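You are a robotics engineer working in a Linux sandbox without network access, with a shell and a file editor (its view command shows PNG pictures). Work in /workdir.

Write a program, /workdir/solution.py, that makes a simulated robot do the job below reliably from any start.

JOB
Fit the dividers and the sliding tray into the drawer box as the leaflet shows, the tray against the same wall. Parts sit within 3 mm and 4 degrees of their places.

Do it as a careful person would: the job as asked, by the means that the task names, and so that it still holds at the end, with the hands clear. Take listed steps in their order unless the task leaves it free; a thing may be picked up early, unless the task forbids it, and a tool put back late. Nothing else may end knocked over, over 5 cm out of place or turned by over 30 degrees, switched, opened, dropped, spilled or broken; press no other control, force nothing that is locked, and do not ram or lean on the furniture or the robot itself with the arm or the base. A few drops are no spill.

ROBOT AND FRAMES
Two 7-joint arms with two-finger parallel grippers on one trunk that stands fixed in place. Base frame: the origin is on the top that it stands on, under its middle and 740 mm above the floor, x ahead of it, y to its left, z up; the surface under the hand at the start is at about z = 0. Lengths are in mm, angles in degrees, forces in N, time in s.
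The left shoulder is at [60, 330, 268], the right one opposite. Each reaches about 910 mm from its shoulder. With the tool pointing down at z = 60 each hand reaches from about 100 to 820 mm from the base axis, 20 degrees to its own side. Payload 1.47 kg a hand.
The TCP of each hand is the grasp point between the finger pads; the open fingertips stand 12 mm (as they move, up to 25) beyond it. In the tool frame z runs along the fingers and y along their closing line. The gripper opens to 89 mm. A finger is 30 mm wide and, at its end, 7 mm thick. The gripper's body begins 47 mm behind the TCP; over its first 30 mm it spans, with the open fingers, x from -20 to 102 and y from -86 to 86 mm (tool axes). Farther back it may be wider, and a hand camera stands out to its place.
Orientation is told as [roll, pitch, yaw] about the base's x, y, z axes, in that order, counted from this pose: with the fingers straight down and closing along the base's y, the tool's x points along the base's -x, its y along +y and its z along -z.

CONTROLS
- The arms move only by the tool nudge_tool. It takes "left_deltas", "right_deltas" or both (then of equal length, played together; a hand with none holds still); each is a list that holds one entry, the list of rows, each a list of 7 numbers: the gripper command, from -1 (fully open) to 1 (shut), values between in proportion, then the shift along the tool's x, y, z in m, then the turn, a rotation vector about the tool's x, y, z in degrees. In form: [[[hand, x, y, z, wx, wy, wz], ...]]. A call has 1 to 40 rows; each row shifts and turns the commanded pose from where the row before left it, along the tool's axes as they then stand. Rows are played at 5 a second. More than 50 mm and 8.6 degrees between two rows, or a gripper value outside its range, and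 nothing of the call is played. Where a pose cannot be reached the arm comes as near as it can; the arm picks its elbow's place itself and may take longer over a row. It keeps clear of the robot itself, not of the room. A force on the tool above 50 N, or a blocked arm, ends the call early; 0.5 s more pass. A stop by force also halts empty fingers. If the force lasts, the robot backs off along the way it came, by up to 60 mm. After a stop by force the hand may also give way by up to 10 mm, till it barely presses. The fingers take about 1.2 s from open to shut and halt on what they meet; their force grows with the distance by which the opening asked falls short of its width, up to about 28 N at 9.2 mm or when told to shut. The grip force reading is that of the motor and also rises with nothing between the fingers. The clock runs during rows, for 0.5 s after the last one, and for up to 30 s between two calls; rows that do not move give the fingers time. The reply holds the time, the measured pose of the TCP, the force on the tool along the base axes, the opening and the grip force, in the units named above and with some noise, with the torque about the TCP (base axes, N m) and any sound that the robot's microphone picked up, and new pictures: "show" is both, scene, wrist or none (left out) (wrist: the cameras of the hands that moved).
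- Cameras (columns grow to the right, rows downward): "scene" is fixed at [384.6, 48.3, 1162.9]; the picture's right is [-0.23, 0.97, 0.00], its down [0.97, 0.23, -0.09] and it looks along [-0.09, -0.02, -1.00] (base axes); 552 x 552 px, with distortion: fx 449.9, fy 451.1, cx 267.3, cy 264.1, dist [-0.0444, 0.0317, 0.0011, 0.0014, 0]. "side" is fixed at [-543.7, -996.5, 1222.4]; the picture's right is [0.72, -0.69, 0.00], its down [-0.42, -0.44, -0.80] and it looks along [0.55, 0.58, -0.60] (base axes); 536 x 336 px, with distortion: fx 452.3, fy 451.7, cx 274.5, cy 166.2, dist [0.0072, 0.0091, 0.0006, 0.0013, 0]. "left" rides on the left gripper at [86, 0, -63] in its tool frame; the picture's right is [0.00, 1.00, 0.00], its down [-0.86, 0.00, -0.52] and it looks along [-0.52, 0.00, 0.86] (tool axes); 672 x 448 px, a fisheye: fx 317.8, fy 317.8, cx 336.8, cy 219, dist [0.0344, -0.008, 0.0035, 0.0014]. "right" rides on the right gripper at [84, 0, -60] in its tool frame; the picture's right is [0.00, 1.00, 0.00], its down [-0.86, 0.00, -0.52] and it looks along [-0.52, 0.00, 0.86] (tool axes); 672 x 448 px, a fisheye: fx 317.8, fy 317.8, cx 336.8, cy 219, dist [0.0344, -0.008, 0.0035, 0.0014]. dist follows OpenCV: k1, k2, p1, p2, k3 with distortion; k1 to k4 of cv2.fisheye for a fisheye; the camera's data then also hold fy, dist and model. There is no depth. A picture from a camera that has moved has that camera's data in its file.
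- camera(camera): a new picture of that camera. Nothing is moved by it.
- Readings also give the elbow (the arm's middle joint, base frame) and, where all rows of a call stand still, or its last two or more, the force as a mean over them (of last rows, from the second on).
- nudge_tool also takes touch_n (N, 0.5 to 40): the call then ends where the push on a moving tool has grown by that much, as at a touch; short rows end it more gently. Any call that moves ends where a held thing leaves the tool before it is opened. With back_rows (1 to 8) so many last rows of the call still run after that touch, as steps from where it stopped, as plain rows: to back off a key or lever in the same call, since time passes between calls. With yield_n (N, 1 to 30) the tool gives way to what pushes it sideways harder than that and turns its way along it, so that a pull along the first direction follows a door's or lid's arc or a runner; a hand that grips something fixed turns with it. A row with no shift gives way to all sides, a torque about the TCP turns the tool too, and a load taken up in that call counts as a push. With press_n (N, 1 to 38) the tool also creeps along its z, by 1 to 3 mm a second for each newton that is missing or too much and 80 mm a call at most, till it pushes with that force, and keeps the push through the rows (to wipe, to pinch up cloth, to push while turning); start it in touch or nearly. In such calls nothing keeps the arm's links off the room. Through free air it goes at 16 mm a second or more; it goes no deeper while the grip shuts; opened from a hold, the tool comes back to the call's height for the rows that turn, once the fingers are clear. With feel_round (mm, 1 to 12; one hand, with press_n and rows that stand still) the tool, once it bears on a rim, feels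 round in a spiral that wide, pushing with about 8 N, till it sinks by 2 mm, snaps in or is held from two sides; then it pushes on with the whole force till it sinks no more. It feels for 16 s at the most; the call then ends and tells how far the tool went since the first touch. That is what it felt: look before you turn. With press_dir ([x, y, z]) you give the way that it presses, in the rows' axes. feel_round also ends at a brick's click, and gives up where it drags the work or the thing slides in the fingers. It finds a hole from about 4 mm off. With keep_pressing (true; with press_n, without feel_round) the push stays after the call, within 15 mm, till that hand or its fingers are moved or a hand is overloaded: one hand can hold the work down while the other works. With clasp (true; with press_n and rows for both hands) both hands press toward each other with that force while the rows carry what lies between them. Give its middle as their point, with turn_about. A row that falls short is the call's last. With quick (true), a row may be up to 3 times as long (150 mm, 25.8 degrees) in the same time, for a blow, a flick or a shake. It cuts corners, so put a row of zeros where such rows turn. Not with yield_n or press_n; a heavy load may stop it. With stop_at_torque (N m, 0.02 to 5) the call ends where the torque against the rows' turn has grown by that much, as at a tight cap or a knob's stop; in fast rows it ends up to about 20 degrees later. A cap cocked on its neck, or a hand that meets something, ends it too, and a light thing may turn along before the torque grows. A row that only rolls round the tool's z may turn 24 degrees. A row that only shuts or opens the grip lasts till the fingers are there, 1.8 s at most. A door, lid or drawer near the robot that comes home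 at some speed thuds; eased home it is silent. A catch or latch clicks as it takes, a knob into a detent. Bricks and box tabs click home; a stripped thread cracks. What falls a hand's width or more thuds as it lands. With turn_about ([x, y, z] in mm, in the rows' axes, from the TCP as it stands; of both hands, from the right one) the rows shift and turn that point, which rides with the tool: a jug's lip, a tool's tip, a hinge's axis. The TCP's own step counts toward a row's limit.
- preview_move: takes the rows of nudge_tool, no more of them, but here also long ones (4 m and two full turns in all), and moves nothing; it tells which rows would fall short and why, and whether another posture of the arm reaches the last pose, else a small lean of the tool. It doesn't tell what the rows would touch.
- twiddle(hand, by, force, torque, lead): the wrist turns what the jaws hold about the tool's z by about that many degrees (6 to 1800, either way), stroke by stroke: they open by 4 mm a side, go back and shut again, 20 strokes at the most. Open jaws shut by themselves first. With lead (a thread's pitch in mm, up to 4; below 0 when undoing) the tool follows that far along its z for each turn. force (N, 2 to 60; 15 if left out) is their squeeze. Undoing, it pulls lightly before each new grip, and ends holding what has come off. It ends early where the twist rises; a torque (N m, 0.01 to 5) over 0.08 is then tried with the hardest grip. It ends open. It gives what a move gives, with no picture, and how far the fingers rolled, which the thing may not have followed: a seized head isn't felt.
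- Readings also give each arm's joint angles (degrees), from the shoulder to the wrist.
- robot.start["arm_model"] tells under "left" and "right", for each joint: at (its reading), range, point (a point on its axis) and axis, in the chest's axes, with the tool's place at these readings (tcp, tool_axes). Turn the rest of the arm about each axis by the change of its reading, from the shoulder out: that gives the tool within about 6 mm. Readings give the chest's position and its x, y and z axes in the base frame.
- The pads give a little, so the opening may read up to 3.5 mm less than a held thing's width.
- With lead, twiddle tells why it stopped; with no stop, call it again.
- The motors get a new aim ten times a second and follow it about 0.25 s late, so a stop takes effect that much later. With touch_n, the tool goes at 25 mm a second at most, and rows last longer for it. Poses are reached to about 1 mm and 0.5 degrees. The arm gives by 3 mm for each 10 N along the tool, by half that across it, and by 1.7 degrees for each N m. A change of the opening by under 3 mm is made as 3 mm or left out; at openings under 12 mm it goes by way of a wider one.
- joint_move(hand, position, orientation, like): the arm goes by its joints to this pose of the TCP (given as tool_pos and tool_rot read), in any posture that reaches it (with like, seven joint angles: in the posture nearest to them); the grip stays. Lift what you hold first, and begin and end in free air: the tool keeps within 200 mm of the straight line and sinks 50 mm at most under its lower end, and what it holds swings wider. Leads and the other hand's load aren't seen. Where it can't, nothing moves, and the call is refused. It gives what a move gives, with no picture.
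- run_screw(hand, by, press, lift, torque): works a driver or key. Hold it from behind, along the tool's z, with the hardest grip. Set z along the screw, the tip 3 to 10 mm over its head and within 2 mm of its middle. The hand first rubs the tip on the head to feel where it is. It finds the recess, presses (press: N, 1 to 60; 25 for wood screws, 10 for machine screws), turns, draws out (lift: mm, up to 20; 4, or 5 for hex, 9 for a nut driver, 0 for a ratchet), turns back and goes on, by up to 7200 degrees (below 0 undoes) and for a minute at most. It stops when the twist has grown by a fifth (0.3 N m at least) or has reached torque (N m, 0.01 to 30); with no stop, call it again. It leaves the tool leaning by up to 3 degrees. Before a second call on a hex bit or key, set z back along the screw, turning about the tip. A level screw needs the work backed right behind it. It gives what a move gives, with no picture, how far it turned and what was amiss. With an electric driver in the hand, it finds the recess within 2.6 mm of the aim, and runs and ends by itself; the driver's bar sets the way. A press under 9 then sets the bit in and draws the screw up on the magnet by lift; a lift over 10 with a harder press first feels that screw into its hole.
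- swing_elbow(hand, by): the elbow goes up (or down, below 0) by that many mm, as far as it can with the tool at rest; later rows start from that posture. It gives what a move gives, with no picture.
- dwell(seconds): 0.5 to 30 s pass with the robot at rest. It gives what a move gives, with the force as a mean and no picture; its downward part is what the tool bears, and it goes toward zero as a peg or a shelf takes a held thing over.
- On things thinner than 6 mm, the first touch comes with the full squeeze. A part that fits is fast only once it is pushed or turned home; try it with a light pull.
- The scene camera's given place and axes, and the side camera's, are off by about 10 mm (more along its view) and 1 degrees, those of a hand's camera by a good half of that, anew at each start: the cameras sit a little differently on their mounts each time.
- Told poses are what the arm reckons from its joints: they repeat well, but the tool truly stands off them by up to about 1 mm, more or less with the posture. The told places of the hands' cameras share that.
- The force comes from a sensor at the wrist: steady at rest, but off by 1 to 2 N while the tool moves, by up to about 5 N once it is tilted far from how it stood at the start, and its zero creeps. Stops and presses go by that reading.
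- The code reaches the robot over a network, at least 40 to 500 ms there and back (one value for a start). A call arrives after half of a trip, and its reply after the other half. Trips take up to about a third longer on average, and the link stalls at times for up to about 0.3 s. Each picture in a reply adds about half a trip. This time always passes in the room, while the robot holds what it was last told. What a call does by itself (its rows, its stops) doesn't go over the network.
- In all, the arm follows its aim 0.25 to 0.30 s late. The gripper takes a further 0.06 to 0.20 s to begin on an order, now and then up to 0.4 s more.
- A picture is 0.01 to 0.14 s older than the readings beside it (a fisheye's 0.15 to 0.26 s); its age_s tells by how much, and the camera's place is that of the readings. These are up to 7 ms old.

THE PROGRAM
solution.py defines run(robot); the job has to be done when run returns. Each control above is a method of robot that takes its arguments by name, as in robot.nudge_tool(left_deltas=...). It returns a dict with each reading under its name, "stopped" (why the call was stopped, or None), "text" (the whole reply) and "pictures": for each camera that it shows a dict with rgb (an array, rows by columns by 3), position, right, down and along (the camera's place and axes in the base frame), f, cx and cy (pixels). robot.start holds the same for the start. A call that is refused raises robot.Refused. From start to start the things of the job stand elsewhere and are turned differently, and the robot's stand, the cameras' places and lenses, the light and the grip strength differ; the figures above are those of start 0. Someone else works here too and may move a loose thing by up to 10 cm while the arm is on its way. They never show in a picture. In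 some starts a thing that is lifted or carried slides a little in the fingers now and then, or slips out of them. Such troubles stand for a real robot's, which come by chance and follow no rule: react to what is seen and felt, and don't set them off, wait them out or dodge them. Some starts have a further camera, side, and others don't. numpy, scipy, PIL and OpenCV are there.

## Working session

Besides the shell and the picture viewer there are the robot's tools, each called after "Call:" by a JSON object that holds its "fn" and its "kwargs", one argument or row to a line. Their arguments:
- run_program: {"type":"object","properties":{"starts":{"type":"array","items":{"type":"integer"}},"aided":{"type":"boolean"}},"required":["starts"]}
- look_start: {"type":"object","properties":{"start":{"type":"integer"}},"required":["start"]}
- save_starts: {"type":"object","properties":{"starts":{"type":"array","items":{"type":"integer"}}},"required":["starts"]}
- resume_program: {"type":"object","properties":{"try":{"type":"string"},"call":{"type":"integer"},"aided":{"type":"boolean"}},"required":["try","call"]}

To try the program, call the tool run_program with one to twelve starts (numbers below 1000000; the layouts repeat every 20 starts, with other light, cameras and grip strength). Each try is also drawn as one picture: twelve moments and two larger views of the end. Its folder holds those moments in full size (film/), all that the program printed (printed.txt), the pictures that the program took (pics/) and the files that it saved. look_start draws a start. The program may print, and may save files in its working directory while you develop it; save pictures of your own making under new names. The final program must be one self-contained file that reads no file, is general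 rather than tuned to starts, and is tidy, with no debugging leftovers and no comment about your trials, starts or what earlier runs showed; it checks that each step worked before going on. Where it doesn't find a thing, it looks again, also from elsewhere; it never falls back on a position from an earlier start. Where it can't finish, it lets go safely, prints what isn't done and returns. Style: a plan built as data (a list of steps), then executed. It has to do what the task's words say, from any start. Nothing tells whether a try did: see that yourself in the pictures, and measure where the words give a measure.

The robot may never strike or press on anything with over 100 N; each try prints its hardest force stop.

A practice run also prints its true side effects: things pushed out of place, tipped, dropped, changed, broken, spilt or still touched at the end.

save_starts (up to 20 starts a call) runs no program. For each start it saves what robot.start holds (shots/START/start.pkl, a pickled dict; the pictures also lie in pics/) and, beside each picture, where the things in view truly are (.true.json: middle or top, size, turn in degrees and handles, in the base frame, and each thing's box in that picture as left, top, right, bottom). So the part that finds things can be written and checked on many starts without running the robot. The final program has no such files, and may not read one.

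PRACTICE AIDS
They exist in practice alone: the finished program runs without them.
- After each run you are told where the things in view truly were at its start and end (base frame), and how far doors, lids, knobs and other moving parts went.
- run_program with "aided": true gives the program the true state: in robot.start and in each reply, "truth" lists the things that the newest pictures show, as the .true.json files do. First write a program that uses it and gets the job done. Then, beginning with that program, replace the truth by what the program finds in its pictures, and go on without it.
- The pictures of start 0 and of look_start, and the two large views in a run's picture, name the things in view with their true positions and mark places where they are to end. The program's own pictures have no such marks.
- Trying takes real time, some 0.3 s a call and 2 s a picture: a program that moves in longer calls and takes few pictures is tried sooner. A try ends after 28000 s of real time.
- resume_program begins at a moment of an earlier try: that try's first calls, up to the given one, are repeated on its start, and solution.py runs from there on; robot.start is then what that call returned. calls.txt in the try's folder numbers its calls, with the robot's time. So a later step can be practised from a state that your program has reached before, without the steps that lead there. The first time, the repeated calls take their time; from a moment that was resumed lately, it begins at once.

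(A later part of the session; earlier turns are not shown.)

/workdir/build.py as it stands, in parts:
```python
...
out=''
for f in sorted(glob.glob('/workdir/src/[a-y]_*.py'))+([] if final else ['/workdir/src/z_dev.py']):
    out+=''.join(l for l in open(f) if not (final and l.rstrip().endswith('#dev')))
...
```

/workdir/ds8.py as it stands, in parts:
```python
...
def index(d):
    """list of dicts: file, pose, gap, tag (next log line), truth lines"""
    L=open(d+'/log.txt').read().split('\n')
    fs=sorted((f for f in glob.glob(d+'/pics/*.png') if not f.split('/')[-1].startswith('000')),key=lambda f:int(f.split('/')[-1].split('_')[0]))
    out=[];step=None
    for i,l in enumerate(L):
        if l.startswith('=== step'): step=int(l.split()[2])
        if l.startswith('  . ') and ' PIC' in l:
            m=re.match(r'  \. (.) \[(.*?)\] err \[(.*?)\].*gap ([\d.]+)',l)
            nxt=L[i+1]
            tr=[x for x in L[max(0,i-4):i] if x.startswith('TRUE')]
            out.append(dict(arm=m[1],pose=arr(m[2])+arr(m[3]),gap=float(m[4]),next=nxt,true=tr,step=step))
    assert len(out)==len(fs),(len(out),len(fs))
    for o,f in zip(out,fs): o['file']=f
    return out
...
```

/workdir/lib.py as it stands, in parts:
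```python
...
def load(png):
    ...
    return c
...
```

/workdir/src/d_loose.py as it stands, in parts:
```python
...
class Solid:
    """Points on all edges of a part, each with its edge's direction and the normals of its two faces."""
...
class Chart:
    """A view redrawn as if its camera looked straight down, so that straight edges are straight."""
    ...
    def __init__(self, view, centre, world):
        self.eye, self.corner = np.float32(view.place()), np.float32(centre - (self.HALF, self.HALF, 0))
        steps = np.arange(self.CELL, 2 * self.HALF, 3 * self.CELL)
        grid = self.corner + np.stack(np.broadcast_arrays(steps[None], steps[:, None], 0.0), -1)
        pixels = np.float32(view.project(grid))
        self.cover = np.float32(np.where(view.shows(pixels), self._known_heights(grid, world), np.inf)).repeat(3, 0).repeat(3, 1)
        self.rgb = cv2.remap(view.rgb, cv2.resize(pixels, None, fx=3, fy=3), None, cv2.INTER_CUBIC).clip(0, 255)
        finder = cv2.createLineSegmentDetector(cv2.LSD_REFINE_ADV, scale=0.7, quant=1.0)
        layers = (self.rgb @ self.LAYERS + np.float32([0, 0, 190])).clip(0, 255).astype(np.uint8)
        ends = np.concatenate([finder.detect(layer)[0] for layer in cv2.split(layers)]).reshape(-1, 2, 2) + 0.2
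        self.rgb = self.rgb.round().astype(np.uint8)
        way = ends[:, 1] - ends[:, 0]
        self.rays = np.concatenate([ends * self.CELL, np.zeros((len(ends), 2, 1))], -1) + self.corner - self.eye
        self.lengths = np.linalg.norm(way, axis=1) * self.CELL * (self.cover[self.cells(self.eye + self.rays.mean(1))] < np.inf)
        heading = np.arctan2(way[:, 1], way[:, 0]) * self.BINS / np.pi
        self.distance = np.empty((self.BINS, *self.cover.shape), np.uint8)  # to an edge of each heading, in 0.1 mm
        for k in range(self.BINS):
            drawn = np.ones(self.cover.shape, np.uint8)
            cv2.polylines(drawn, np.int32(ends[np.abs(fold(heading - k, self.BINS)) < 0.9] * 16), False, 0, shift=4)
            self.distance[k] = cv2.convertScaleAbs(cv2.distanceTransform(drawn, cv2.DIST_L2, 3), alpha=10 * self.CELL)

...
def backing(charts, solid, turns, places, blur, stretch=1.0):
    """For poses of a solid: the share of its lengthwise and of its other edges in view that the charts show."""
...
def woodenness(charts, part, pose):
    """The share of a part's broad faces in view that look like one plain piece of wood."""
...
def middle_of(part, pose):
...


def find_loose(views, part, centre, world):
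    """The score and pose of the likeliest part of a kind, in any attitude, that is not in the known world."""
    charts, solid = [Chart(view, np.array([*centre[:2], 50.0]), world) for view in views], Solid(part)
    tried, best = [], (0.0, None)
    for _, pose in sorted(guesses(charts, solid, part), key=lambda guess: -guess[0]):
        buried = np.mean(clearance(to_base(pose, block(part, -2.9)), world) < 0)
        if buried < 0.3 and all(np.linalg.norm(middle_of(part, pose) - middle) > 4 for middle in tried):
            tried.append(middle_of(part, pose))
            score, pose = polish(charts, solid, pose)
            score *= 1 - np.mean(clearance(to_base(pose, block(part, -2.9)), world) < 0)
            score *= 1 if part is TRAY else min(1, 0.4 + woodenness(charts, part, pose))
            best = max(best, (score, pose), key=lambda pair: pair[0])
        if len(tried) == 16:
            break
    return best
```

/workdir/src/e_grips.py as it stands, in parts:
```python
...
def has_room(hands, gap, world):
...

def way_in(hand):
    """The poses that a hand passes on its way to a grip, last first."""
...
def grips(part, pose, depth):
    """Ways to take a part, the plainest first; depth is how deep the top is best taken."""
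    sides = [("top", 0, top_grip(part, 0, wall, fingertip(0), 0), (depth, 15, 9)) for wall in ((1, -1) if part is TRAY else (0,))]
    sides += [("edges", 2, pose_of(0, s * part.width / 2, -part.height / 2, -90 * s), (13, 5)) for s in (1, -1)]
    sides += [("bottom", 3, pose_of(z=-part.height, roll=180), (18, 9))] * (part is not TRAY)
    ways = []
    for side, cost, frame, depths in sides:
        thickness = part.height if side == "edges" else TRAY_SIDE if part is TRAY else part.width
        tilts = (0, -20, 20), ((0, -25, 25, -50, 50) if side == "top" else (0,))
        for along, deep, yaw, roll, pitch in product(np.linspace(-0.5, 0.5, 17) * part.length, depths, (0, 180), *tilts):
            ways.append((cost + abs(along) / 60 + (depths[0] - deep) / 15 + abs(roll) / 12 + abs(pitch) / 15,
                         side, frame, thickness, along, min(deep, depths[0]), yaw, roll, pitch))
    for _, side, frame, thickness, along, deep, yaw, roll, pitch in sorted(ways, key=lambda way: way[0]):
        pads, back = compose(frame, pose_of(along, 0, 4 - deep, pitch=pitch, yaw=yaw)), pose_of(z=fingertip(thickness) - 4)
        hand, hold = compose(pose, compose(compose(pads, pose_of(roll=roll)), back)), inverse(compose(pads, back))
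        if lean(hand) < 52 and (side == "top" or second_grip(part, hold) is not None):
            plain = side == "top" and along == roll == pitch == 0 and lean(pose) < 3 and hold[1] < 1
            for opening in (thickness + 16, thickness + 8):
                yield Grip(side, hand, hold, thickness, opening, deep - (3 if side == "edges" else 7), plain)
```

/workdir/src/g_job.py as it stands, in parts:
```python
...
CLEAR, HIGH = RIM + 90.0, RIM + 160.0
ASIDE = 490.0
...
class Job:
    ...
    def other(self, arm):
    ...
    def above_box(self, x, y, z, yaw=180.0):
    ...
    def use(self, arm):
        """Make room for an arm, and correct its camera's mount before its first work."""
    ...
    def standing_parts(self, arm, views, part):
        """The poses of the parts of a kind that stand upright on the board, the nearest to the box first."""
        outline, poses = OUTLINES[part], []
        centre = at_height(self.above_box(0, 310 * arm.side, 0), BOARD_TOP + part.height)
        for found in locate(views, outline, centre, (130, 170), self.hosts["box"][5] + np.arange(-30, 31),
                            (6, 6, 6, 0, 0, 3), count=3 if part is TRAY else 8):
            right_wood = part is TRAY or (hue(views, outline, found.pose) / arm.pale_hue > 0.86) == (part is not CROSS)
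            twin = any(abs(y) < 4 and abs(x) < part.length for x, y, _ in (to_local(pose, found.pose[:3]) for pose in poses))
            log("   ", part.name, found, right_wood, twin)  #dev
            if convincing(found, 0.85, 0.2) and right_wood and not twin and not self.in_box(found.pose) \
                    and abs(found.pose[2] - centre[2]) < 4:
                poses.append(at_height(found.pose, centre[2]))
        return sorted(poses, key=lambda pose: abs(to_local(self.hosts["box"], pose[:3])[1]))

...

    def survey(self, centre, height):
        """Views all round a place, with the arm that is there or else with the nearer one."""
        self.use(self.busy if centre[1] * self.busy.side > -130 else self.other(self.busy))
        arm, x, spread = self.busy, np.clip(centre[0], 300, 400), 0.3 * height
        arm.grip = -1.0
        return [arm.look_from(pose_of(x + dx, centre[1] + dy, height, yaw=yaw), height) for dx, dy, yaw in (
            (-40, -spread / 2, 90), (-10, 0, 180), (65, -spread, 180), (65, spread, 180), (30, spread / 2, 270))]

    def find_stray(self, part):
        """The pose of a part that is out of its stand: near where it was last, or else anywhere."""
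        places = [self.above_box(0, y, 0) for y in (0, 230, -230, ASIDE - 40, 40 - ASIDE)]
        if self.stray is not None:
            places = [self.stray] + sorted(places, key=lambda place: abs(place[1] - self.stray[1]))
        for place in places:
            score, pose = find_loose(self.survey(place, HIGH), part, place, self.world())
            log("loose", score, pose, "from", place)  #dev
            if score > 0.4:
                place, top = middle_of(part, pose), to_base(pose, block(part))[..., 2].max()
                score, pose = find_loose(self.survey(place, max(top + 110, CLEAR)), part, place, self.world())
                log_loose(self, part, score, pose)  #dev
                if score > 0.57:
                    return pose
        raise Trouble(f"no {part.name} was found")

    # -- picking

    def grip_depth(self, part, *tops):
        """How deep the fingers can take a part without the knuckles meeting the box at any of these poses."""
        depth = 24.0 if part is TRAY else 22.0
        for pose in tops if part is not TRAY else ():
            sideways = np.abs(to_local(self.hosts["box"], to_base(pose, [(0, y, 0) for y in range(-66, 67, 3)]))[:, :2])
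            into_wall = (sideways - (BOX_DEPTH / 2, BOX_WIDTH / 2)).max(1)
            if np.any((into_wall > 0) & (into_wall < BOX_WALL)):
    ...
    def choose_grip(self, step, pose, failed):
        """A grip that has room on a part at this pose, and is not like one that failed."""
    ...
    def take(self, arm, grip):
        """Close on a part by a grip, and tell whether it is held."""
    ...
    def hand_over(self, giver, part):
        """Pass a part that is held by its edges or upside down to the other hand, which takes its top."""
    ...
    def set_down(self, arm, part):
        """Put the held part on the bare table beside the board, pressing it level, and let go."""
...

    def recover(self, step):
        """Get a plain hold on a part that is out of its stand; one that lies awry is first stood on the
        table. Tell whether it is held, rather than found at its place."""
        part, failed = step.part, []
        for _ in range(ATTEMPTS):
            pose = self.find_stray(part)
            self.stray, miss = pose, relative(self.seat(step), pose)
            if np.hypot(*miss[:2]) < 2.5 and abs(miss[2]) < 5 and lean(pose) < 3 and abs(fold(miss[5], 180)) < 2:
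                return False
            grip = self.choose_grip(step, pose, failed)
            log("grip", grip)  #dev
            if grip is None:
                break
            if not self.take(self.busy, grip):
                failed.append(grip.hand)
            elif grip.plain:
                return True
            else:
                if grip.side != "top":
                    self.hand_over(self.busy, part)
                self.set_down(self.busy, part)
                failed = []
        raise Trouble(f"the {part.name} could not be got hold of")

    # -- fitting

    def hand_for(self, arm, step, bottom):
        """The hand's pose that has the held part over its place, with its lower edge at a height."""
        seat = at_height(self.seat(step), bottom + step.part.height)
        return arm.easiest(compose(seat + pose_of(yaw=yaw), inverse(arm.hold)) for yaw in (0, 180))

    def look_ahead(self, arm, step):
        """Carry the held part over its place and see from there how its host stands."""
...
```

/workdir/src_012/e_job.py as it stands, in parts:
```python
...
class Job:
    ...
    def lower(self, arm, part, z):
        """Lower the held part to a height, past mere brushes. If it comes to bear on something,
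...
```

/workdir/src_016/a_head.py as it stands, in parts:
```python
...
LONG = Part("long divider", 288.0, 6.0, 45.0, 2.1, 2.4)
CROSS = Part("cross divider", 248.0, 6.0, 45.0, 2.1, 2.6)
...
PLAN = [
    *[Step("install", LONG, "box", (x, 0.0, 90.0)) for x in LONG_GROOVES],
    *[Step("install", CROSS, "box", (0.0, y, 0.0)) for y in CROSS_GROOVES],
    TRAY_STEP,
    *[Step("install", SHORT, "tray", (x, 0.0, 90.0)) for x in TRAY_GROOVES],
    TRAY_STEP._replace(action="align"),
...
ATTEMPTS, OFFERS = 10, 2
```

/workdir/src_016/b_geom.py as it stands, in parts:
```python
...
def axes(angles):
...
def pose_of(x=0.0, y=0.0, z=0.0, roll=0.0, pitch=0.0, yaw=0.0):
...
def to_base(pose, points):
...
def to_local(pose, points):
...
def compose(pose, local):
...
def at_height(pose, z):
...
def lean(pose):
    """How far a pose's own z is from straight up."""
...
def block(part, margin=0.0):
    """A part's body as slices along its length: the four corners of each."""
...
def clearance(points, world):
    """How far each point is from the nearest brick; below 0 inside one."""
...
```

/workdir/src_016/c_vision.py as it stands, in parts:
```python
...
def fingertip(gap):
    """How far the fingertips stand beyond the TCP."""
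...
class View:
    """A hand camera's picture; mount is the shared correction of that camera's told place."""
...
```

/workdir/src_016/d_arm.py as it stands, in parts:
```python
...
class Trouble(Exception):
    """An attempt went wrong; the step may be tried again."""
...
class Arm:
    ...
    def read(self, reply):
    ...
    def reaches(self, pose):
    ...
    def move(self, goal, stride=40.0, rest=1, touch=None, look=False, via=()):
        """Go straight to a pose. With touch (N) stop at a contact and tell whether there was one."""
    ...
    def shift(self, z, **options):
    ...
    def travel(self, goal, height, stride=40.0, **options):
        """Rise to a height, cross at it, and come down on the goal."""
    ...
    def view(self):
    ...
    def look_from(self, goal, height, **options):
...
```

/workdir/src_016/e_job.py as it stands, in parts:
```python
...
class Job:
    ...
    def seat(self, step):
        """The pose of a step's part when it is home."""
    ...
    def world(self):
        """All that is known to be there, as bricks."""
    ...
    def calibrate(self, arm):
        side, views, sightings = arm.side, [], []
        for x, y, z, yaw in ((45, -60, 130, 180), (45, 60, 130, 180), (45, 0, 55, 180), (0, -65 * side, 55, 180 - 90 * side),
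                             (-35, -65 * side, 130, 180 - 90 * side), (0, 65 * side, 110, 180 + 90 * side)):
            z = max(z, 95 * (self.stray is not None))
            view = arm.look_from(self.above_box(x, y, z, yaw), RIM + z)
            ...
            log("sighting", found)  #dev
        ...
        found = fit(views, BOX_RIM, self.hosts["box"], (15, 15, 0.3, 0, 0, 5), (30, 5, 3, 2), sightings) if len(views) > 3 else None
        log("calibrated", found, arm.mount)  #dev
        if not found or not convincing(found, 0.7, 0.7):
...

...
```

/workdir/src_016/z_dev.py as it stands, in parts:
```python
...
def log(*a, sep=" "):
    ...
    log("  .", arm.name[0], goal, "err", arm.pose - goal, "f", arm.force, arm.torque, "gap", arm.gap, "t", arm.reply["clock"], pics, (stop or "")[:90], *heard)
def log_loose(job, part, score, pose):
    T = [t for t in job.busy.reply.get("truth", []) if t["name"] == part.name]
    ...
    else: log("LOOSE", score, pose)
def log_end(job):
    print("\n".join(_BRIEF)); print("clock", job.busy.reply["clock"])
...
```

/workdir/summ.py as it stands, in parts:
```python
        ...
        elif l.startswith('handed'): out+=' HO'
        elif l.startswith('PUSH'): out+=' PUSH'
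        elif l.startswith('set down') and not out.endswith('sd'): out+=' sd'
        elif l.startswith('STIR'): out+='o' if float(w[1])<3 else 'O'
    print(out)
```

```bash
cd /workdir; python3 summ.py 017 | cut -c1-420; for s in 154 158 160 163; do echo == $s; grep -n -A400 "=== step 3" runs/017_start$s/log.txt | grep -E "loose|LOOSE|TROUBLE|sunk|offer" | head -9 | cut -c1-200; done
```

```text
154  |0:ov60v59v0 p-1 |1:v62v50v37v27v15v14v6v-0 p-1 |2: T(of the fingers) l0.57 L0.59(38) top sd l0.73 L0.71(1) topv69v25v21v1 p-1 |3: T(of the fingers) l0.51 L0.49(0) l0.50 L0.52(180) l0.42 L0.35(176) l0.47 L0.55(3) l0.45 L0.40(59) l0.45 L0.49(3) T(divider was found) l0.58 L0.51(1) l0.49 L0.49(2) l0.41 L0.42(3) l0.46 L0.51(3) l0.40 L0.39(170) l0.45 L0.38(177) T(divider was found) l0.58 L0.47(179) l0.46 L0.50(179) l
155  |0:v53v12v6v-0 p-1 |1:v61v39v29v18v16v13v10v8v6v5v0 p-1 |2: T(of the fingers)v-0 p-1 |3: T(of the fingers) l0.78 L0.78(20) top sd l0.71 L0.73(0) topv56v19v0 p-1
156  |0:v61v39v32v25v8v3v1 p-0 |1:ov60v55v52v45v36v31v27v13v9v1 p-0 |2: T(of the fingers) l0.67 L0.83(90) NOGRIP T(got hold of) l0.80 L0.82(90) NOGRIP T(got hold of) l0.81 L0.81(91) NOGRIP T(got hold of) l0.81 L0.81(91) NOGRIP T(got hold of) l0.83 L0.81(90) NOGRIP T(got hold of) l0.81 L0.82(91) NOGRIP T(got hold of) l0.81 L0.82(91) NOGRIP T(got hold of) l0.80 L0.80(91) NOGRIP T(got hold of) l0.80 L0.81(90) NOGRIP T(g
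157  |0:v60v50v45v42v38v20v6v6v6v6 p-1 |1:v53v40v31v26v16v15v15v15v15 p-1 |2: T(of the fingers) l0.66 L0.78(90) NOGRIP T(got hold of) l0.75 L0.80(89) NOGRIP T(got hold of) l0.73 L0.79(90) NOGRIP T(got hold of) l0.74 L0.78(91) NOGRIP T(got hold of) l0.76 L0.79(89) NOGRIP T(got hold of) l0.75 L0.77(90) NOGRIP T(got hold of) l0.75 L0.76(89) NOGRIP T(got hold of) l0.76 L0.79(89) NOGRIP T(got hold of) l0.78 L0.78(89) NOGR
158  |0:oov60v51v30v23v1 p-1 |1:v55v26v16v6v4v0 p-1 |2: T(of the fingers) l0.74 L0.78(21) top sd l0.72 L0.73(1) topv57v43v16v1 p-1 |3: T(of the fingers) l0.52 L0.45(2) l0.48 L0.46(6) l0.48 L0.41(34) l0.50 L0.44(66) l0.40 l0.47 L0.50(6) T(divider was found) l0.49 L0.54(5) l0.47 L0.42(9) l0.44 L0.47(0) l0.48 L0.56(1) l0.47 L0.50(180) l0.42 L0.51(174) T(divider was found) l0.50 L0.52(1) l0.46 L0.54(5) l0.41 L0.51(1) l0.
159  |0:v-0 p-0 |1: T(of the fingers) l0.73 L0.74(18) top sd l0.54 L0.65(1) topov55v-0 p-1 |2: T(of the fingers) l0.60 L0.69(89) NOGRIP T(got hold of) l0.73 L0.70(89) NOGRIP T(got hold of) l0.71 L0.71(89) NOGRIP T(got hold of) l0.73 L0.69(89) NOGRIP T(got hold of) l0.72 L0.71(89) NOGRIP T(got hold of) l0.73 L0.70(89) NOGRIP T(got hold of) l0.72 L0.69(90) NOGRIP T(got hold of) l0.72 L0.70(89) NOGRIP T(got hold of) l0.
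160  |0:ov67v59v57v0 p-1 |1:v59v54v40v24v21v0 p-1 |2: T(of the fingers) l0.80 L0.82(90) edges HO sd l0.74 L0.73(1) topv26v6v5v4v4v4 p-1 |3: T(of the fingers) l0.47 L0.50(1) l0.47 L0.42(173) l0.49 L0.39(150) l0.47 L0.50(5) l0.47 L0.44(4) l0.41 L0.49(175) T(divider was found) l0.47 L0.45(178) l0.44 L0.46(0) l0.38 l0.48 L0.49(5) l0.38 l0.41 L0.50(5) T(divider was found) l0.48 L0.46(3) l0.46 L0.52(1) l0.42 L0.46(177) l0.
161  |0:v-0 p-1 |1:v0 p-1 |2: T(of the fingers) l0.54 L0.74(0) topv60v50v34v21v0 p-1 |3: T(of the fingers) l0.74 L0.82(14) top sd l0.75 L0.77(0) topv41v10v-1 p-1
162  |0:ooOv62v60v53v44v26v19v16v10v6v6v0 p-1 |1:ov63v51v49v39v28v10v9v8v0 p-1 |2: T(of the fingers) l0.67 L0.69(19) top sd l0.70 L0.75(1) topov54v42v24v19v14v6v2v1 p-1 |3: T(of the fingers) l0.79 L0.76(89) edges HO sd l0.68 L0.73(0) topv0 p-0
163  |0:v0 p-1 |1:v0 p-1 |2: T(of the fingers)v0 p-1 |3: T(of the fingers) l0.48 L0.48(1) l0.46 L0.42(155) l0.48 L0.41(23) l0.52 L0.49(177) l0.45 L0.50(180) l0.47 L0.49(177) T(divider was found) l0.55 L0.49(0) l0.49 L0.46(179) l0.42 L0.47(0) l0.44 L0.47(2) l0.44 L0.47(0) l0.46 L0.47(3) T(divider was found) l0.55 L0.49(0) l0.50 L0.48(51) l0.44 L0.48(180) l0.49 L0.39(179) l0.46 L0.44(180) l0.44 L0.48(177) T(divider was
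== 154
343-offer [ 0.23 -0.07  0.1   0.2  -0.1   0.37]
346-TROUBLE the part slipped out of the fingers
363-loose 0.51 [390.79  -6.24  64.55  -0.73   0.76   0.03] from [381.3  -4.7 151.4   0.   -0.1 179.7]
369-LOOSE 0.49 [406.81  -6.2   42.85] yaw 0.22 lean 0.37 err [24.81 -1.2  -0.15] 0.00 0
376-loose 0.50 [392.09  -6.94  19.39 178.31   0.49   0.1 ] from [ 380.74   22.09  104.      0.      0.   -179.89]
382-LOOSE 0.52 [407.56  -6.02  42.92] yaw 0.15 lean 179.64 err [25.56 -1.02 -0.08] 0.00 0
405-loose 0.42 [ 551.87 -350.79   -0.79  177.21   -0.13   91.16] from [ 381.17 -207.91  104.      0.      0.   -179.89]
411-LOOSE 0.35 [ 363.43 -272.36   37.55] yaw 0.49 lean 175.57 err [ -18.57 -211.36   -5.45] 0.00 0
419-loose 0.47 [ 534.1   110.34   13.28 -178.99   -0.55  -89.49] from [ 380.3   252.09  104.      0.      0.   -179.89]
== 158
339-offer [ 0.15  0.6   0.5   0.2   0.   -0.02]
341-TROUBLE the part slipped out of the fingers
358-loose 0.52 [518.3   12.73 116.54  -4.29  -0.66 -89.91] from [382.9  -3.8 155.6   0.1   0.1 180. ]
364-LOOSE 0.45 [389.87  -5.86  41.81] yaw -179.85 lean 2.28 err [ 7.87 -1.86 -1.19] 0.00 0
371-loose 0.48 [ 407.84   -4.82   64.93    5.04   -0.06 -179.93] from [ 382.08   23.28  104.      0.      0.   -179.95]
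377-LOOSE 0.46 [ 535.45 -148.93   34.86] yaw -90.34 lean 5.85 err [153.45 -88.93  -8.14] 0.00 0
400-loose 0.48 [ 550.28 -392.      1.5   176.94    0.92   90.43] from [ 382.28 -206.72  104.      0.      0.   -179.95]
406-LOOSE 0.41 [ 421.48 -255.03   28.82] yaw -0.09 lean 34.04 err [  39.48 -195.03  -14.18] 0.00 0
414-loose 0.50 [ 523.04  -39.55   99.28 -175.37    3.1    90.24] from [ 381.88  253.28  104.      0.      0.   -179.95]
== 160
367-offer [-0.06 -0.34 -0.2   0.   -0.    0.02]
373-TROUBLE the part slipped out of the fingers
390-loose 0.47 [394.5   95.98  66.26   0.9    2.3    0.12] from [383.4  96.6 148.1   0.   -0.1 180.1]
396-LOOSE 0.50 [391.63  95.37  42.34] yaw -179.74 lean 0.89 err [ 9.63 -0.63 -0.66] 0.00 0
403-loose 0.47 [530.01  53.15 125.8  179.33 -62.64 -89.01] from [ 382.45  123.65  104.      0.      0.   -179.74]
410-LOOSE 0.42 [519.83 112.7  127.67] yaw -89.84 lean 173.29 err [137.83  16.7   84.67] 0.00 0
416-loose 0.49 [ 545.34 -307.71    2.79  178.56    0.11   89.52] from [ 383.5  -106.35  104.      0.      0.   -179.74]
424-LOOSE 0.39 [ 541.01 -212.93   70.86] yaw -91.60 lean 149.82 err [ 158.01 -253.93   27.86] -180.00 0
432-loose 0.47 [527.66 361.94  68.63   0.27   0.21  90.52] from [ 381.39  353.65  104.      0.      0.   -179.74]
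== 163
245-offer [-0.55  0.15  0.4  -0.2   0.1  -0.06]
251-TROUBLE the part slipped out of the fingers
268-loose 0.48 [ 390.93 -103.06   64.21    0.32   -0.24 -179.98] from [ 381.6 -103.8  147.6   -0.1   -0.2  180.1]
274-LOOSE 0.48 [ 407.77 -103.6    42.26] yaw -180.00 lean 0.71 err [26.77  0.4  -0.74] 0.00 0
281-loose 0.46 [530.53 -94.78 142.12   4.13  63.42 -86.32] from [ 381.23  -75.16  104.      0.      0.   -179.91]
288-LOOSE 0.42 [ 400.31 -112.57   44.32] yaw -179.94 lean 155.44 err [19.31 -8.57  1.32] 0.00 0
310-loose 0.48 [ 531.86 -328.26   58.26   -0.03    1.16   89.52] from [ 381.58 -305.16  104.      0.      0.   -179.91]
316-LOOSE 0.41 [ 541.8  -316.27  127.75] yaw 88.70 lean 22.77 err [ 160.8  -156.27   84.75] 0.00 0
324-loose 0.52 [532.36 148.89  14.57 178.77  -0.14  90.03] from [ 380.88  154.84  104.      0.      0.   -179.91]
```

```bash
cd /workdir; cat > sv.py <<'E'
"""surveys out of a run's log"""
import re,glob,numpy as np,lib
exec(''.join(open(f).read() for f in sorted(glob.glob('/workdir/src/[a-g]_*.py'))))
np.set_printoptions(precision=2,suppress=True,linewidth=200)
def vecs(l): return [np.array(v.split(),float) for v in re.findall(r'\[([-\d. e+]*)\]',l)]
def surveys(d):
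    pics=[p for p in sorted(glob.glob(d+'/pics/*.png')) if '/000_' not in p]; k=0; last=[]; mount={}; hosts={}; arm=None
    for l in open(d+'/log.txt'):
        w=l.split()
        if l.startswith('  .'):
            arm=w[1]
            if ' PIC' in l:
                v=vecs(l); last.append((pics[k],v[0]+v[1],float(w[w.index('gap')+1]),arm)); k+=1
        elif l.startswith('=== step'): step=int(w[2])
        elif l.startswith('calibrated'): v=vecs(l); hosts['box']=v[0]; mount[arm]=v[1]
        elif l.startswith('host'): hosts[w[1]]=vecs(l)[0]
        elif w and w[0].lower()=='loose':
            yield dict(name=d.split('start')[1],step=step,hosts=dict(hosts),line=l,pics=last[-5:],mount=mount[arm])
def views_of(s): return [View(lib.load(p),s['mount'],h,g) for p,h,g,_ in s['pics']]
def job_of(s):
    j=Job.__new__(Job); j.hosts=s['hosts']; j.done=PLAN[:s['step']]; j.standing=[]; j.stray=None; return j
E
python3 - <<'E'
from sv import *
S=list(surveys('runs/017_start157')); s=S[1]; print(s['pics'][0][0])
S2=list(surveys('runs/017_start156')); s2=S2[1]
ims=[cv2.imread(s['pics'][i][0]) for i in (0,3)]+[cv2.imread(s2['pics'][i][0]) for i in (4,3)]
cv2.imwrite('tmp/a.png',np.vstack([np.hstack(ims[:2]),np.hstack(ims[2:])]))
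E
grep -n -B3 -A3 "NOGRIP\|grip None" runs/017_start157/log.txt | head -8 | cut -c1-200; for s in 156 157 159; do t=$(grep -B2 -m1 "grip None" runs/017_start$s/log.txt | grep -o " t [0-9.]*" | tail -1); echo $s $t; grep " ${t:3:-1} s" runs/017_start$s/calls.txt; done
```

```text
runs/017_start157/pics/165_left.png
279-  . l [441.44 160.56 194.     0.     0.   180.  ] err [-0.64  0.14  0.7   0.1   0.    0.  ] f [ 0.2 -0.5 -0.5] [0.11 0.05 0.  ] gap 88.80 t 335.20 PIC 
280-  . l [406.44 131.46 194.     0.     0.   270.  ] err [ 0.46  0.24  0.3   0.2   0.1  -0.1 ] f [ 0.2 -0.2 -0.1] [0.05 0.04 0.  ] gap 88.80 t 339.20 PIC 
281-LOOSE 0.78 [376.43 102.12  29.23] yaw -0.03 lean 90.16 err [1.43 0.12 0.23] 0.00 90
282:grip None
283-TROUBLE the cross divider could not be got hold of
284-  . l [406.67 131.58 274.     0.1    0.05 269.95] err [-0.07 -0.58  1.    0.3  -0.05 -0.05] f [ 0.1 -0.2 -0.4] [ 0.04  0.04 -0.02] gap 88.80 t 350.90  
285-  . l [443.04 164.26 274.     0.     0.   179.96] err [-0.24 -0.46 -0.4  -0.2  -0.3  -0.16] f [ 0.  -0.4 -0.8] [0.07 0.02 0.  ] gap 88.80 t 354.60 PIC 
--
156 t 314.60
125 314.6 s nudge_tool
157 t 339.20
135 339.2 s nudge_tool
159 t 399.10
143 399.1 s nudge_tool
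```

View /workdir/tmp/a.png

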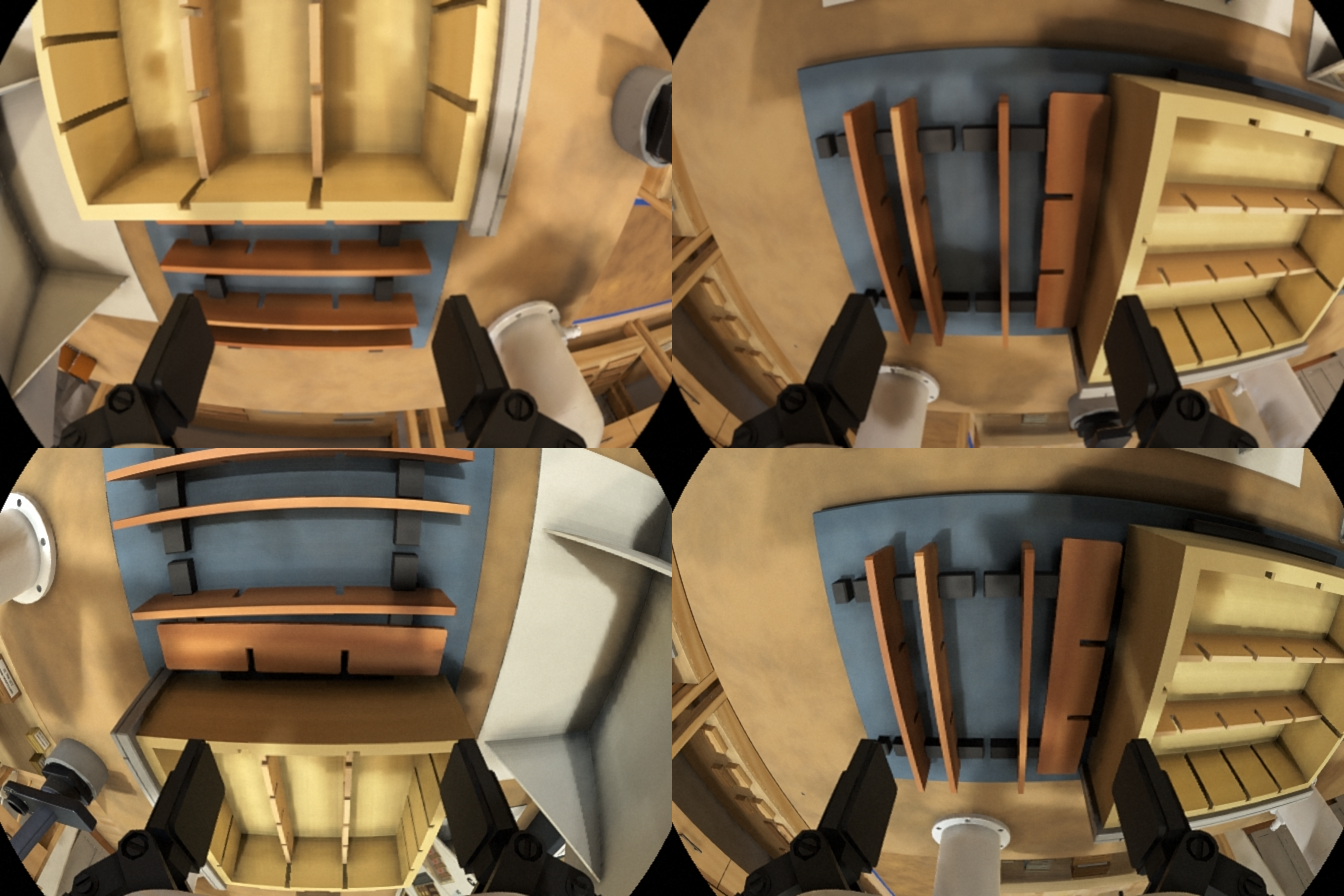

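```bash
cd /workdir; cat > f7.py <<'E'
from sv import *
import sys
from multiprocessing import Pool
cv2.setNumThreads(1)
def work(s):
    j=job_of(s); step=PLAN[s['step']]; seat=j.seat(step); world=j.world()
    c=np.mean([h[:2] for _,h,_,_ in s['pics']],0)
    if abs(c[1]-seat[1])>150: return
    charts=[Chart(v,np.array([*c,50.]),world) for v in views_of(s)]; solid=Solid(step.part)
    r=[backing(charts,solid,[axes(seat[3:])],[seat[:3]],b) for b in (1.0,1.5)]
    print(s['name'],s['step'],'%.2f %.2f | %.2f %.2f'%(r[0][0][0],r[0][1][0],r[1][0][0],r[1][1][0]),'wood %.2f'%woodenness(charts,step.part,seat),'dy %.0f'%(c[1]-seat[1]),s['line'][:50].strip(),flush=True)
if __name__=='__main__':
    S=[]
    for d in sorted(glob.glob('runs/01[67]_start*')):
        ss=list(surveys(d))
        S+=[s for st in range(11) for s in [t for t in ss if t['step']==st][:3]]
    with Pool(2) as p: p.map(work,S,1)
E
OMP_NUM_THREADS=1 python3 f7.py | sort
```

```text
142 0 0.01 0.00 | 0.02 0.01 wood 0.84 dy 30 loose 0.77 [ 317.23  146.84   75.07 -103.78  -21.7
142 0 0.02 0.00 | 0.02 0.00 wood 0.79 dy 85 LOOSE 0.80 [334.69 160.44  80.21] yaw -46.45 lean
142 1 0.22 0.08 | 0.28 0.11 wood 0.46 dy -30 LOOSE 0.74 [420.67  43.63  87.8 ] yaw 89.59 lean 1
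142 1 0.22 0.09 | 0.29 0.11 wood 0.74 dy -49 loose 0.74 [421.06  51.16 109.66  -0.49 -19.26 -90
143 0 0.19 0.04 | 0.26 0.06 wood 0.78 dy -58 loose 0.79 [ 340.61 -110.57  111.33    0.12   20.5
143 0 0.21 0.07 | 0.29 0.09 wood 0.71 dy -43 LOOSE 0.76 [ 340.5  -118.55   90.24] yaw 89.83 lea
144 0 0.02 0.00 | 0.03 0.00 wood 0.99 dy 113 loose 0.80 [380.2  262.76  59.72 -88.65  -0.06 -17
144 1 0.23 0.07 | 0.31 0.10 wood 0.75 dy -1 loose 0.74 [419.92   9.92 108.07   0.26  18.53  89
144 1 0.25 0.08 | 0.32 0.11 wood 0.74 dy -21 LOOSE 0.76 [419.72   2.32  86.63] yaw -90.05 lean
145 0 0.02 0.00 | 0.03 0.01 wood 0.92 dy 79 loose 0.66 [343.6  272.3   61.35  42.99  -0.41  -0
145 1 0.86 0.32 | 0.91 0.40 wood 0.96 dy -1 loose 0.51 [421.38  73.86  65.22   0.01   0.09 -90
145 1 0.86 0.42 | 0.91 0.51 wood 0.97 dy -1 LOOSE 0.63 [421.45  73.69  42.39] yaw 89.86 lean 0
146 0 0.23 0.02 | 0.31 0.04 wood 0.72 dy -3 LOOSE 0.74 [340.57  19.95  84.34] yaw 90.64 lean 1
146 0 0.23 0.09 | 0.31 0.12 wood 0.78 dy -1 loose 0.73 [340.47  26.71 105.62  -0.08  17.4   90
146 1 0.02 0.03 | 0.03 0.04 wood 0.94 dy 147 loose 0.67 [386.97 262.18 101.91  -0.02   0.03 151
147 0 0.17 0.00 | 0.24 0.01 wood 0.92 dy 0 LOOSE 0.67 [341.37  74.98 101.55] yaw 90.09 lean 6
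147 0 0.18 0.01 | 0.25 0.03 wood 0.94 dy -0 loose 0.65 [341.32  77.61 123.59  -0.58   6.68  90
148 0 0.04 0.11 | 0.06 0.14 wood 0.76 dy -1 LOOSE 0.70 [334.91  21.29  42.22] yaw 111.06 lean
148 0 0.05 0.05 | 0.06 0.07 wood 0.80 dy -51 loose 0.56 [334.65  21.89  64.54  -0.51   0.   -68
149 0 0.80 0.35 | 0.88 0.43 wood 0.99 dy 0 loose 0.56 [341.49  26.22  66.44  -0.01   0.11  89
149 0 0.83 0.41 | 0.90 0.51 wood 0.99 dy 1 LOOSE 0.66 [341.6   26.14  42.68] yaw -90.08 lean
150 0 0.83 0.42 | 0.90 0.47 wood 1.00 dy -1 loose 0.54 [342.01 -25.26  64.97  -0.07   0.37  90
150 0 0.87 0.56 | 0.92 0.61 wood 0.97 dy 0 LOOSE 0.61 [342.34 -25.55  42.62] yaw -89.80 lean
151 0 0.02 0.00 | 0.02 0.00 wood 0.82 dy 71 LOOSE 0.82 [334.25  93.66  76.55] yaw -55.71 lean
151 0 0.02 0.01 | 0.02 0.02 wood 0.88 dy -4 loose 0.76 [ 314.76   83.07   71.67 -102.77  -20.1
151 1 0.02 0.01 | 0.03 0.01 wood 0.93 dy 116 loose 0.78 [398.84 286.3   59.98  88.01  -0.29 157
152 1 0.19 0.06 | 0.26 0.09 wood 0.94 dy 0 LOOSE 0.67 [418.83 -25.47 102.04] yaw -90.27 lean
152 1 0.20 0.10 | 0.27 0.12 wood 0.93 dy -1 loose 0.70 [418.67 -22.7  124.73   0.78  -6.27 -90
153 1 0.02 0.00 | 0.02 0.00 wood 0.93 dy -0 loose 0.52 [537.1  360.29  62.1   -3.15   0.37 -90
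154 3 0.76 0.00 | 0.81 0.00 wood 0.90 dy -0 LOOSE 0.49 [406.81  -6.2   42.85] yaw 0.22 lean 0.
154 3 0.76 0.00 | 0.84 0.00 wood 0.88 dy 1 loose 0.51 [390.79  -6.24  64.55  -0.73   0.76   0
154 3 0.83 0.00 | 0.87 0.00 wood 0.97 dy 28 loose 0.50 [392.09  -6.94  19.39 178.31   0.49   0
155 3 0.23 0.00 | 0.30 0.00 wood 0.30 dy -0 LOOSE 0.78 [383.38  97.13  82.64] yaw -0.13 lean 2
155 3 0.26 0.00 | 0.33 0.00 wood 0.54 dy -1 loose 0.78 [375.71  97.24 104.45  -0.36  20.26 179
156 2 0.04 0.00 | 0.06 0.00 wood 0.86 dy 139 loose 0.67 [374.64 236.35  30.52  85.83   0.18 177
158 2 0.03 0.00 | 0.05 0.00 wood 0.88 dy 29 loose 0.74 [378.82  49.22 105.16  -0.91  20.91 177
158 2 0.05 0.00 | 0.07 0.00 wood 0.87 dy 110 LOOSE 0.78 [386.87  49.17  84.15] yaw 177.32 lean
158 3 0.77 0.00 | 0.83 0.00 wood 0.83 dy 17 LOOSE 0.45 [389.87  -5.86  41.81] yaw -179.85 lean
158 3 0.84 0.00 | 0.89 0.00 wood 0.88 dy 28 loose 0.48 [ 407.84   -4.82   64.93    5.04   -0.0
158 3 0.86 0.00 | 0.89 0.00 wood 0.92 dy 1 loose 0.52 [518.3   12.73 116.54  -4.29  -0.66 -89
159 1 0.21 0.08 | 0.29 0.11 wood 0.65 dy -14 LOOSE 0.74 [421.42  10.89  85.56] yaw -89.79 lean
159 1 0.22 0.04 | 0.31 0.07 wood 0.69 dy 1 loose 0.73 [421.47  17.78 106.85  -0.18 -17.96 -89
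160 2 0.07 0.00 | 0.08 0.00 wood 0.88 dy 114 loose 0.80 [ 380.32  213.9   107.05  -89.57   -0.2
160 3 0.82 0.00 | 0.86 0.00 wood 0.88 dy 1 LOOSE 0.50 [391.63  95.37  42.34] yaw -179.74 lean
160 3 0.82 0.00 | 0.87 0.00 wood 0.92 dy 1 loose 0.47 [394.5   95.98  66.26   0.9    2.3    0
160 3 0.84 0.00 | 0.88 0.00 wood 0.77 dy 28 loose 0.47 [530.01  53.15 125.8  179.33 -62.64 -89
161 3 0.04 0.00 | 0.05 0.00 wood 0.80 dy 0 loose 0.74 [387.15  60.9  123.39  -0.46 -13.49   1
161 3 0.06 0.00 | 0.09 0.00 wood 0.78 dy 65 LOOSE 0.82 [391.8   60.96 101.21] yaw -178.34 lean
162 2 0.04 0.00 | 0.05 0.00 wood 0.88 dy 104 LOOSE 0.69 [390.19  92.66  96.5 ] yaw 176.53 lean
162 2 0.04 0.00 | 0.06 0.00 wood 0.92 dy 29 loose 0.67 [384.07  88.51 117.38  11.61 -15.37  -3
162 3 0.09 0.00 | 0.12 0.00 wood 0.32 dy 1 loose 0.79 [388.97   7.35  80.02  89.93 -13.66  -0
162 3 0.09 0.00 | 0.13 0.00 wood 0.43 dy -15 LOOSE 0.76 [389.14  29.82  79.53] yaw 179.56 lean
163 3 0.72 0.00 | 0.78 0.00 wood 0.88 dy -0 LOOSE 0.48 [ 407.77 -103.6    42.26] yaw -180.00 l
163 3 0.73 0.00 | 0.80 0.00 wood 0.87 dy -1 loose 0.48 [ 390.93 -103.06   64.21    0.32   -0.2
163 3 0.76 0.00 | 0.82 0.00 wood 0.87 dy 28 loose 0.46 [530.53 -94.78 142.12   4.13  63.42 -86
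```

```bash
cd /workdir; python3 - <<'E'
p='/workdir/src/d_loose.py'; s=open(p).read()
old=s[s.index("def find_loose("):s.index("    for _, pose in sorted(guesses")]
new='''def stands_at(charts, part, pose):
    return backing(charts, Solid(part), [axes(pose[3:])], [pose[:3]], 1.5)[0][0] > 0.65


def find_loose(charts, part, world):
    """The score and pose of the likeliest part of a kind, in any attitude, that is not in the known world."""
    solid, tried, best = Solid(part), [], (0.0, None)
'''
s=s.replace(old,new)
s=s.replace("        self.eye, self.corner = np.float32(view.place()), np.float32(centre - (self.HALF, self.HALF, 0))","        self.eye, self.corner = np.float32(view.place()), np.float32([*centre[:2] - self.HALF, 50])")
open(p,'w').write(s)

p='/workdir/src/e_grips.py'; s=open(p).read()
s=s.replace('''((0, -25, 25, -50, 50) if side == "top" else (0,))''','''((0, -25, 25, -50, 50) if side == "top" else (0, -14, 14))''')
s=s.rstrip()+'''


def presses(part, pose):
    """Poses of the shut fingers on top of a part's middle, the plainest first."""
    section = to_base(pose, block(part)[6])
    spot = at_height(pose_of(*section[section[:, 2] > section[:, 2].max() - 4].mean(0), yaw=pose[5]), section[:, 2].max())
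    return [compose(compose(spot, pose_of(y=aside, pitch=pitch, yaw=yaw)), pose_of(z=fingertip(0)))
            for pitch, aside, yaw in product((0, 15, -15), (0, 10, -10), (90, 270, 0, 180))]


def slides(part, pose, world):
    """The free ways to slide a part across its length and then along it, the shortest first: two shifts each."""
    body, ways = to_base(pose, block(part, -2.0)), product((0, 15, -15, 28, -28, 55, -55, 80, -80), (0, 40, -40, 70, -70))
    for across, along in sorted(ways, key=lambda way: np.abs(way).sum())[1:]:
        corner, end = to_base(pose_of(yaw=pose[5]), [(0, across, 0), (along, across, 0)])
        passed = np.concatenate([np.linspace(0, corner, 20), np.linspace(corner, end, 20)])
        inside = (clearance(body + passed[:, None, None], world) < 0).sum((1, 2))
        if inside.max() == inside[0]:
            yield pose_of(*corner), pose_of(*end)
'''
open(p,'w').write(s)

p='/workdir/src/g_job.py'; s=open(p).read()
old=s[s.index("    def survey("):s.index("    # -- picking")]
new='''    def survey(self, centre, height):
        """Charts from all round a place, made with the arm that is there or else with the nearer one."""
        self.use(self.busy if centre[1] * self.busy.side > -130 else self.other(self.busy))
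        arm, x, spread = self.busy, np.clip(centre[0], 300, 400), 0.3 * height
        arm.grip = -1.0
        views = [arm.look_from(pose_of(x + dx, centre[1] + dy, height, yaw=yaw), height) for dx, dy, yaw in (
            (-40, -spread / 2, 90), (-10, 0, 180), (65, -spread, 180), (65, spread, 180), (30, spread / 2, 270))]
        return [Chart(view, centre, self.world()) for view in views]

    def find_stray(self, step):
        """The pose of a part that is out of its stand, near where it was last or else anywhere; None if
        it has come to rest in its place."""
        part, places = step.part, [self.above_box(0, y, 0) for y in (0, 230, -230, ASIDE - 40, 40 - ASIDE)]
        if self.stray is not None:
            places = [self.stray] + sorted(places, key=lambda place: abs(place[1] - self.stray[1]))
        for place in places:
            height = HIGH
            for enough in (0.4, 0.57):
                charts = self.survey(place, height)
                if stands_at(charts, part, self.seat(step)):
                    log("SEATED")  #dev
                    return None
                score, pose = find_loose(charts, part, self.world())
                log_loose(self, part, score, pose, enough)  #dev
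                if score < enough:
                    break
                place, height = middle_of(part, pose), max(to_base(pose, block(part))[..., 2].max() + 110, CLEAR)
            else:
                return pose
        raise Trouble(f"no {part.name} was found")

'''
s=s.replace(old,new)
old=s[s.index("    def recover("):s.index("    # -- fitting")]
new='''    def drag(self, arm, step, pose):
        """Press on a part that lies too close to other things for a grip, and slide it to where there is room."""
        world = self.world()
        hands = [hand for hand in presses(step.part, pose) if arm.reaches(hand) and has_room(way_in(hand), 0, world)]
        for shifts in slides(step.part, pose, world):
            hand = next((hand for hand in hands if arm.reaches(hand + shifts[1])
                         and has_room(np.linspace(hand, hand + shifts[0], 5), 0, world)
                         and has_room(np.linspace(hand + shifts[0], hand + shifts[1], 5), 0, world)), None)
            if hand is not None and self.choose_grip(step, pose + shifts[1], []):
                break
        else:
            raise Trouble(f"there is no room to get hold of the {step.part.name}")
        log("DRAG", hand, shifts)  #dev
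        arm.grip = 1.0
        arm.travel(hand + pose_of(z=70), HIGH, rest=0)
        if not arm.move(hand + pose_of(z=10), stride=8, touch=5) and arm.shift(-30, stride=3, touch=4):
            pressing = arm.aim - pose_of(z=0.8)
            any(arm.move(pressing + shift, stride=3, touch=9) for shift in shifts)
        self.stray = arm.pose.copy()

    def recover(self, step):
        """Get a plain hold on a part that is out of its stand; one that lies awry is first stood on the
        table. Tell whether it is held, rather than found at its place."""
        part, failed = step.part, []
        for _ in range(ATTEMPTS):
            pose = self.find_stray(step)
            if pose is None:
                return False
            self.stray, grip = pose, self.choose_grip(step, pose, failed)
            log("grip", grip)  #dev
            if grip is None:
                self.drag(self.busy, step, pose)
                failed = []
            elif not self.take(self.busy, grip):
                failed.append(grip.hand)
            elif grip.plain:
                return True
            else:
                if grip.side != "top":
                    self.hand_over(self.busy, part)
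                self.set_down(self.busy, part)
                failed = []
        raise Trouble(f"the {part.name} could not be got hold of")

'''
s=s.replace(old,new)
s=s.replace('''        """The poses of the parts of a kind that stand upright on the board, the nearest to the box first."""''','''        """The poses of the parts of a kind that stand upright on the board, the handiest first."""''')
s=s.replace('''        return sorted(poses, key=lambda pose: abs(to_local(self.hosts["box"], pose[:3])[1]))''','''        return sorted(poses, key=lambda pose: (-self.grip_depth(part, pose), abs(pose[1] - self.hosts["box"][1])))''')
open(p,'w').write(s)
p='/workdir/src/z_dev.py'; s=open(p).read()
old=s[s.index("def log_loose"):s.index("def log_end")]
new='''def log_loose(job, part, score, pose, enough):
    T = [t for t in job.busy.reply.get("truth", []) if t["name"] == part.name]
    word = "LOOSE" if enough > 0.5 else "loose"
    if pose is not None and T:
        m = middle_of(part, pose); t = min(T, key=lambda t: np.linalg.norm(m - t["centre"]))
        log(word, float(score), pose, "lean", lean(pose), "err", m - t["centre"], t["yaw"], t["tilt"])
    elif pose is not None: log(word, float(score), pose, "lean", lean(pose))
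    else: log(word, float(score), pose)
'''
s=s.replace(old,new)
open(p,'w').write(s)
p='/workdir/summ.py'; s=open(p).read()
s=s.replace("elif l.startswith('PUSH'): out+=' PUSH'","elif l.startswith('DRAG') or l.startswith('SEATED'): out+=' '+w[0]")
s=s.replace("    print(out)","    print(re.sub(r'(v-?\\d+){2,}(v-?\\d+)',lambda m:'v..'+m.group(2)[1:],out)[:600])")
open(p,'w').write(s)
E
cat > f8.py <<'E'
from sv import *
import time,json,pickle
st=pickle.load(open('shots/0/start.pkl','rb'))
class R: start=st
def test(by,pose,part,others,n):
    j=Job(R); j.hosts['box']=pose_of(381,by,104); j.done=PLAN[:n]; j.standing=[(p,pose_of(371,by+y,57)) for p,y in others]
    step=PLAN[n]; t=time.time(); g=j.choose_grip(step,pose,[]); print('by',by,'grip',g and (g.side,g.hand),'%.1fs'%(time.time()-t))
    if g: return
    class Stop(Exception): pass
    def lg(*a): print('   ',*a,'%.1fs'%(time.time()-t)); raise Stop
    globals()['log']=lg
    try: j.drag(j.left,step,pose)
    except Stop: pass
    except Trouble as e: print('   ',e,'%.1fs'%(time.time()-t))
def at(part,x,y,z,roll,yaw=0): return compose(pose_of(x,y,z,roll,0,yaw),pose_of(z=part.height/2))
C=CROSS
for by in (-76,24,124):
    test(by,at(C,375,by+178,29,90),C,[(C,233),(C,305),(C,341)],2)
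    test(by,at(C,375,by+178,29,90),C,[],5)
    test(by,at(C,375,by+162,35,10),C,[],5)
    test(by,at(LONG,371,by+269,29,90),LONG,[(C,197),(C,233),(C,305),(C,341),(LONG,377)],0)
    test(by,at(LONG,445,by+380,29,90),LONG,[(C,197),(C,233),(C,305),(C,341)],1)
E
OMP_NUM_THREADS=1 python3 f8.py
```

```text
by -76 grip None 3.7sTraceback (most recent call last):
  File "/workdir/f8.py", line 18, in <module>
    test(by,at(C,375,by+178,29,90),C,[(C,233),(C,305),(C,341)],2)
    ~~~~^^^^^^^^^^^^^^^^^^^^^^^^^^^^^^^^^^^^^^^^^^^^^^^^^^^^^^^^^
  File "/workdir/f8.py", line 12, in test
    try: j.drag(j.left,step,pose)
         ~~~~~~^^^^^^^^^^^^^^^^^^
  File "<string>", line 1072, in drag
NameError: name 'log' is not defined
```

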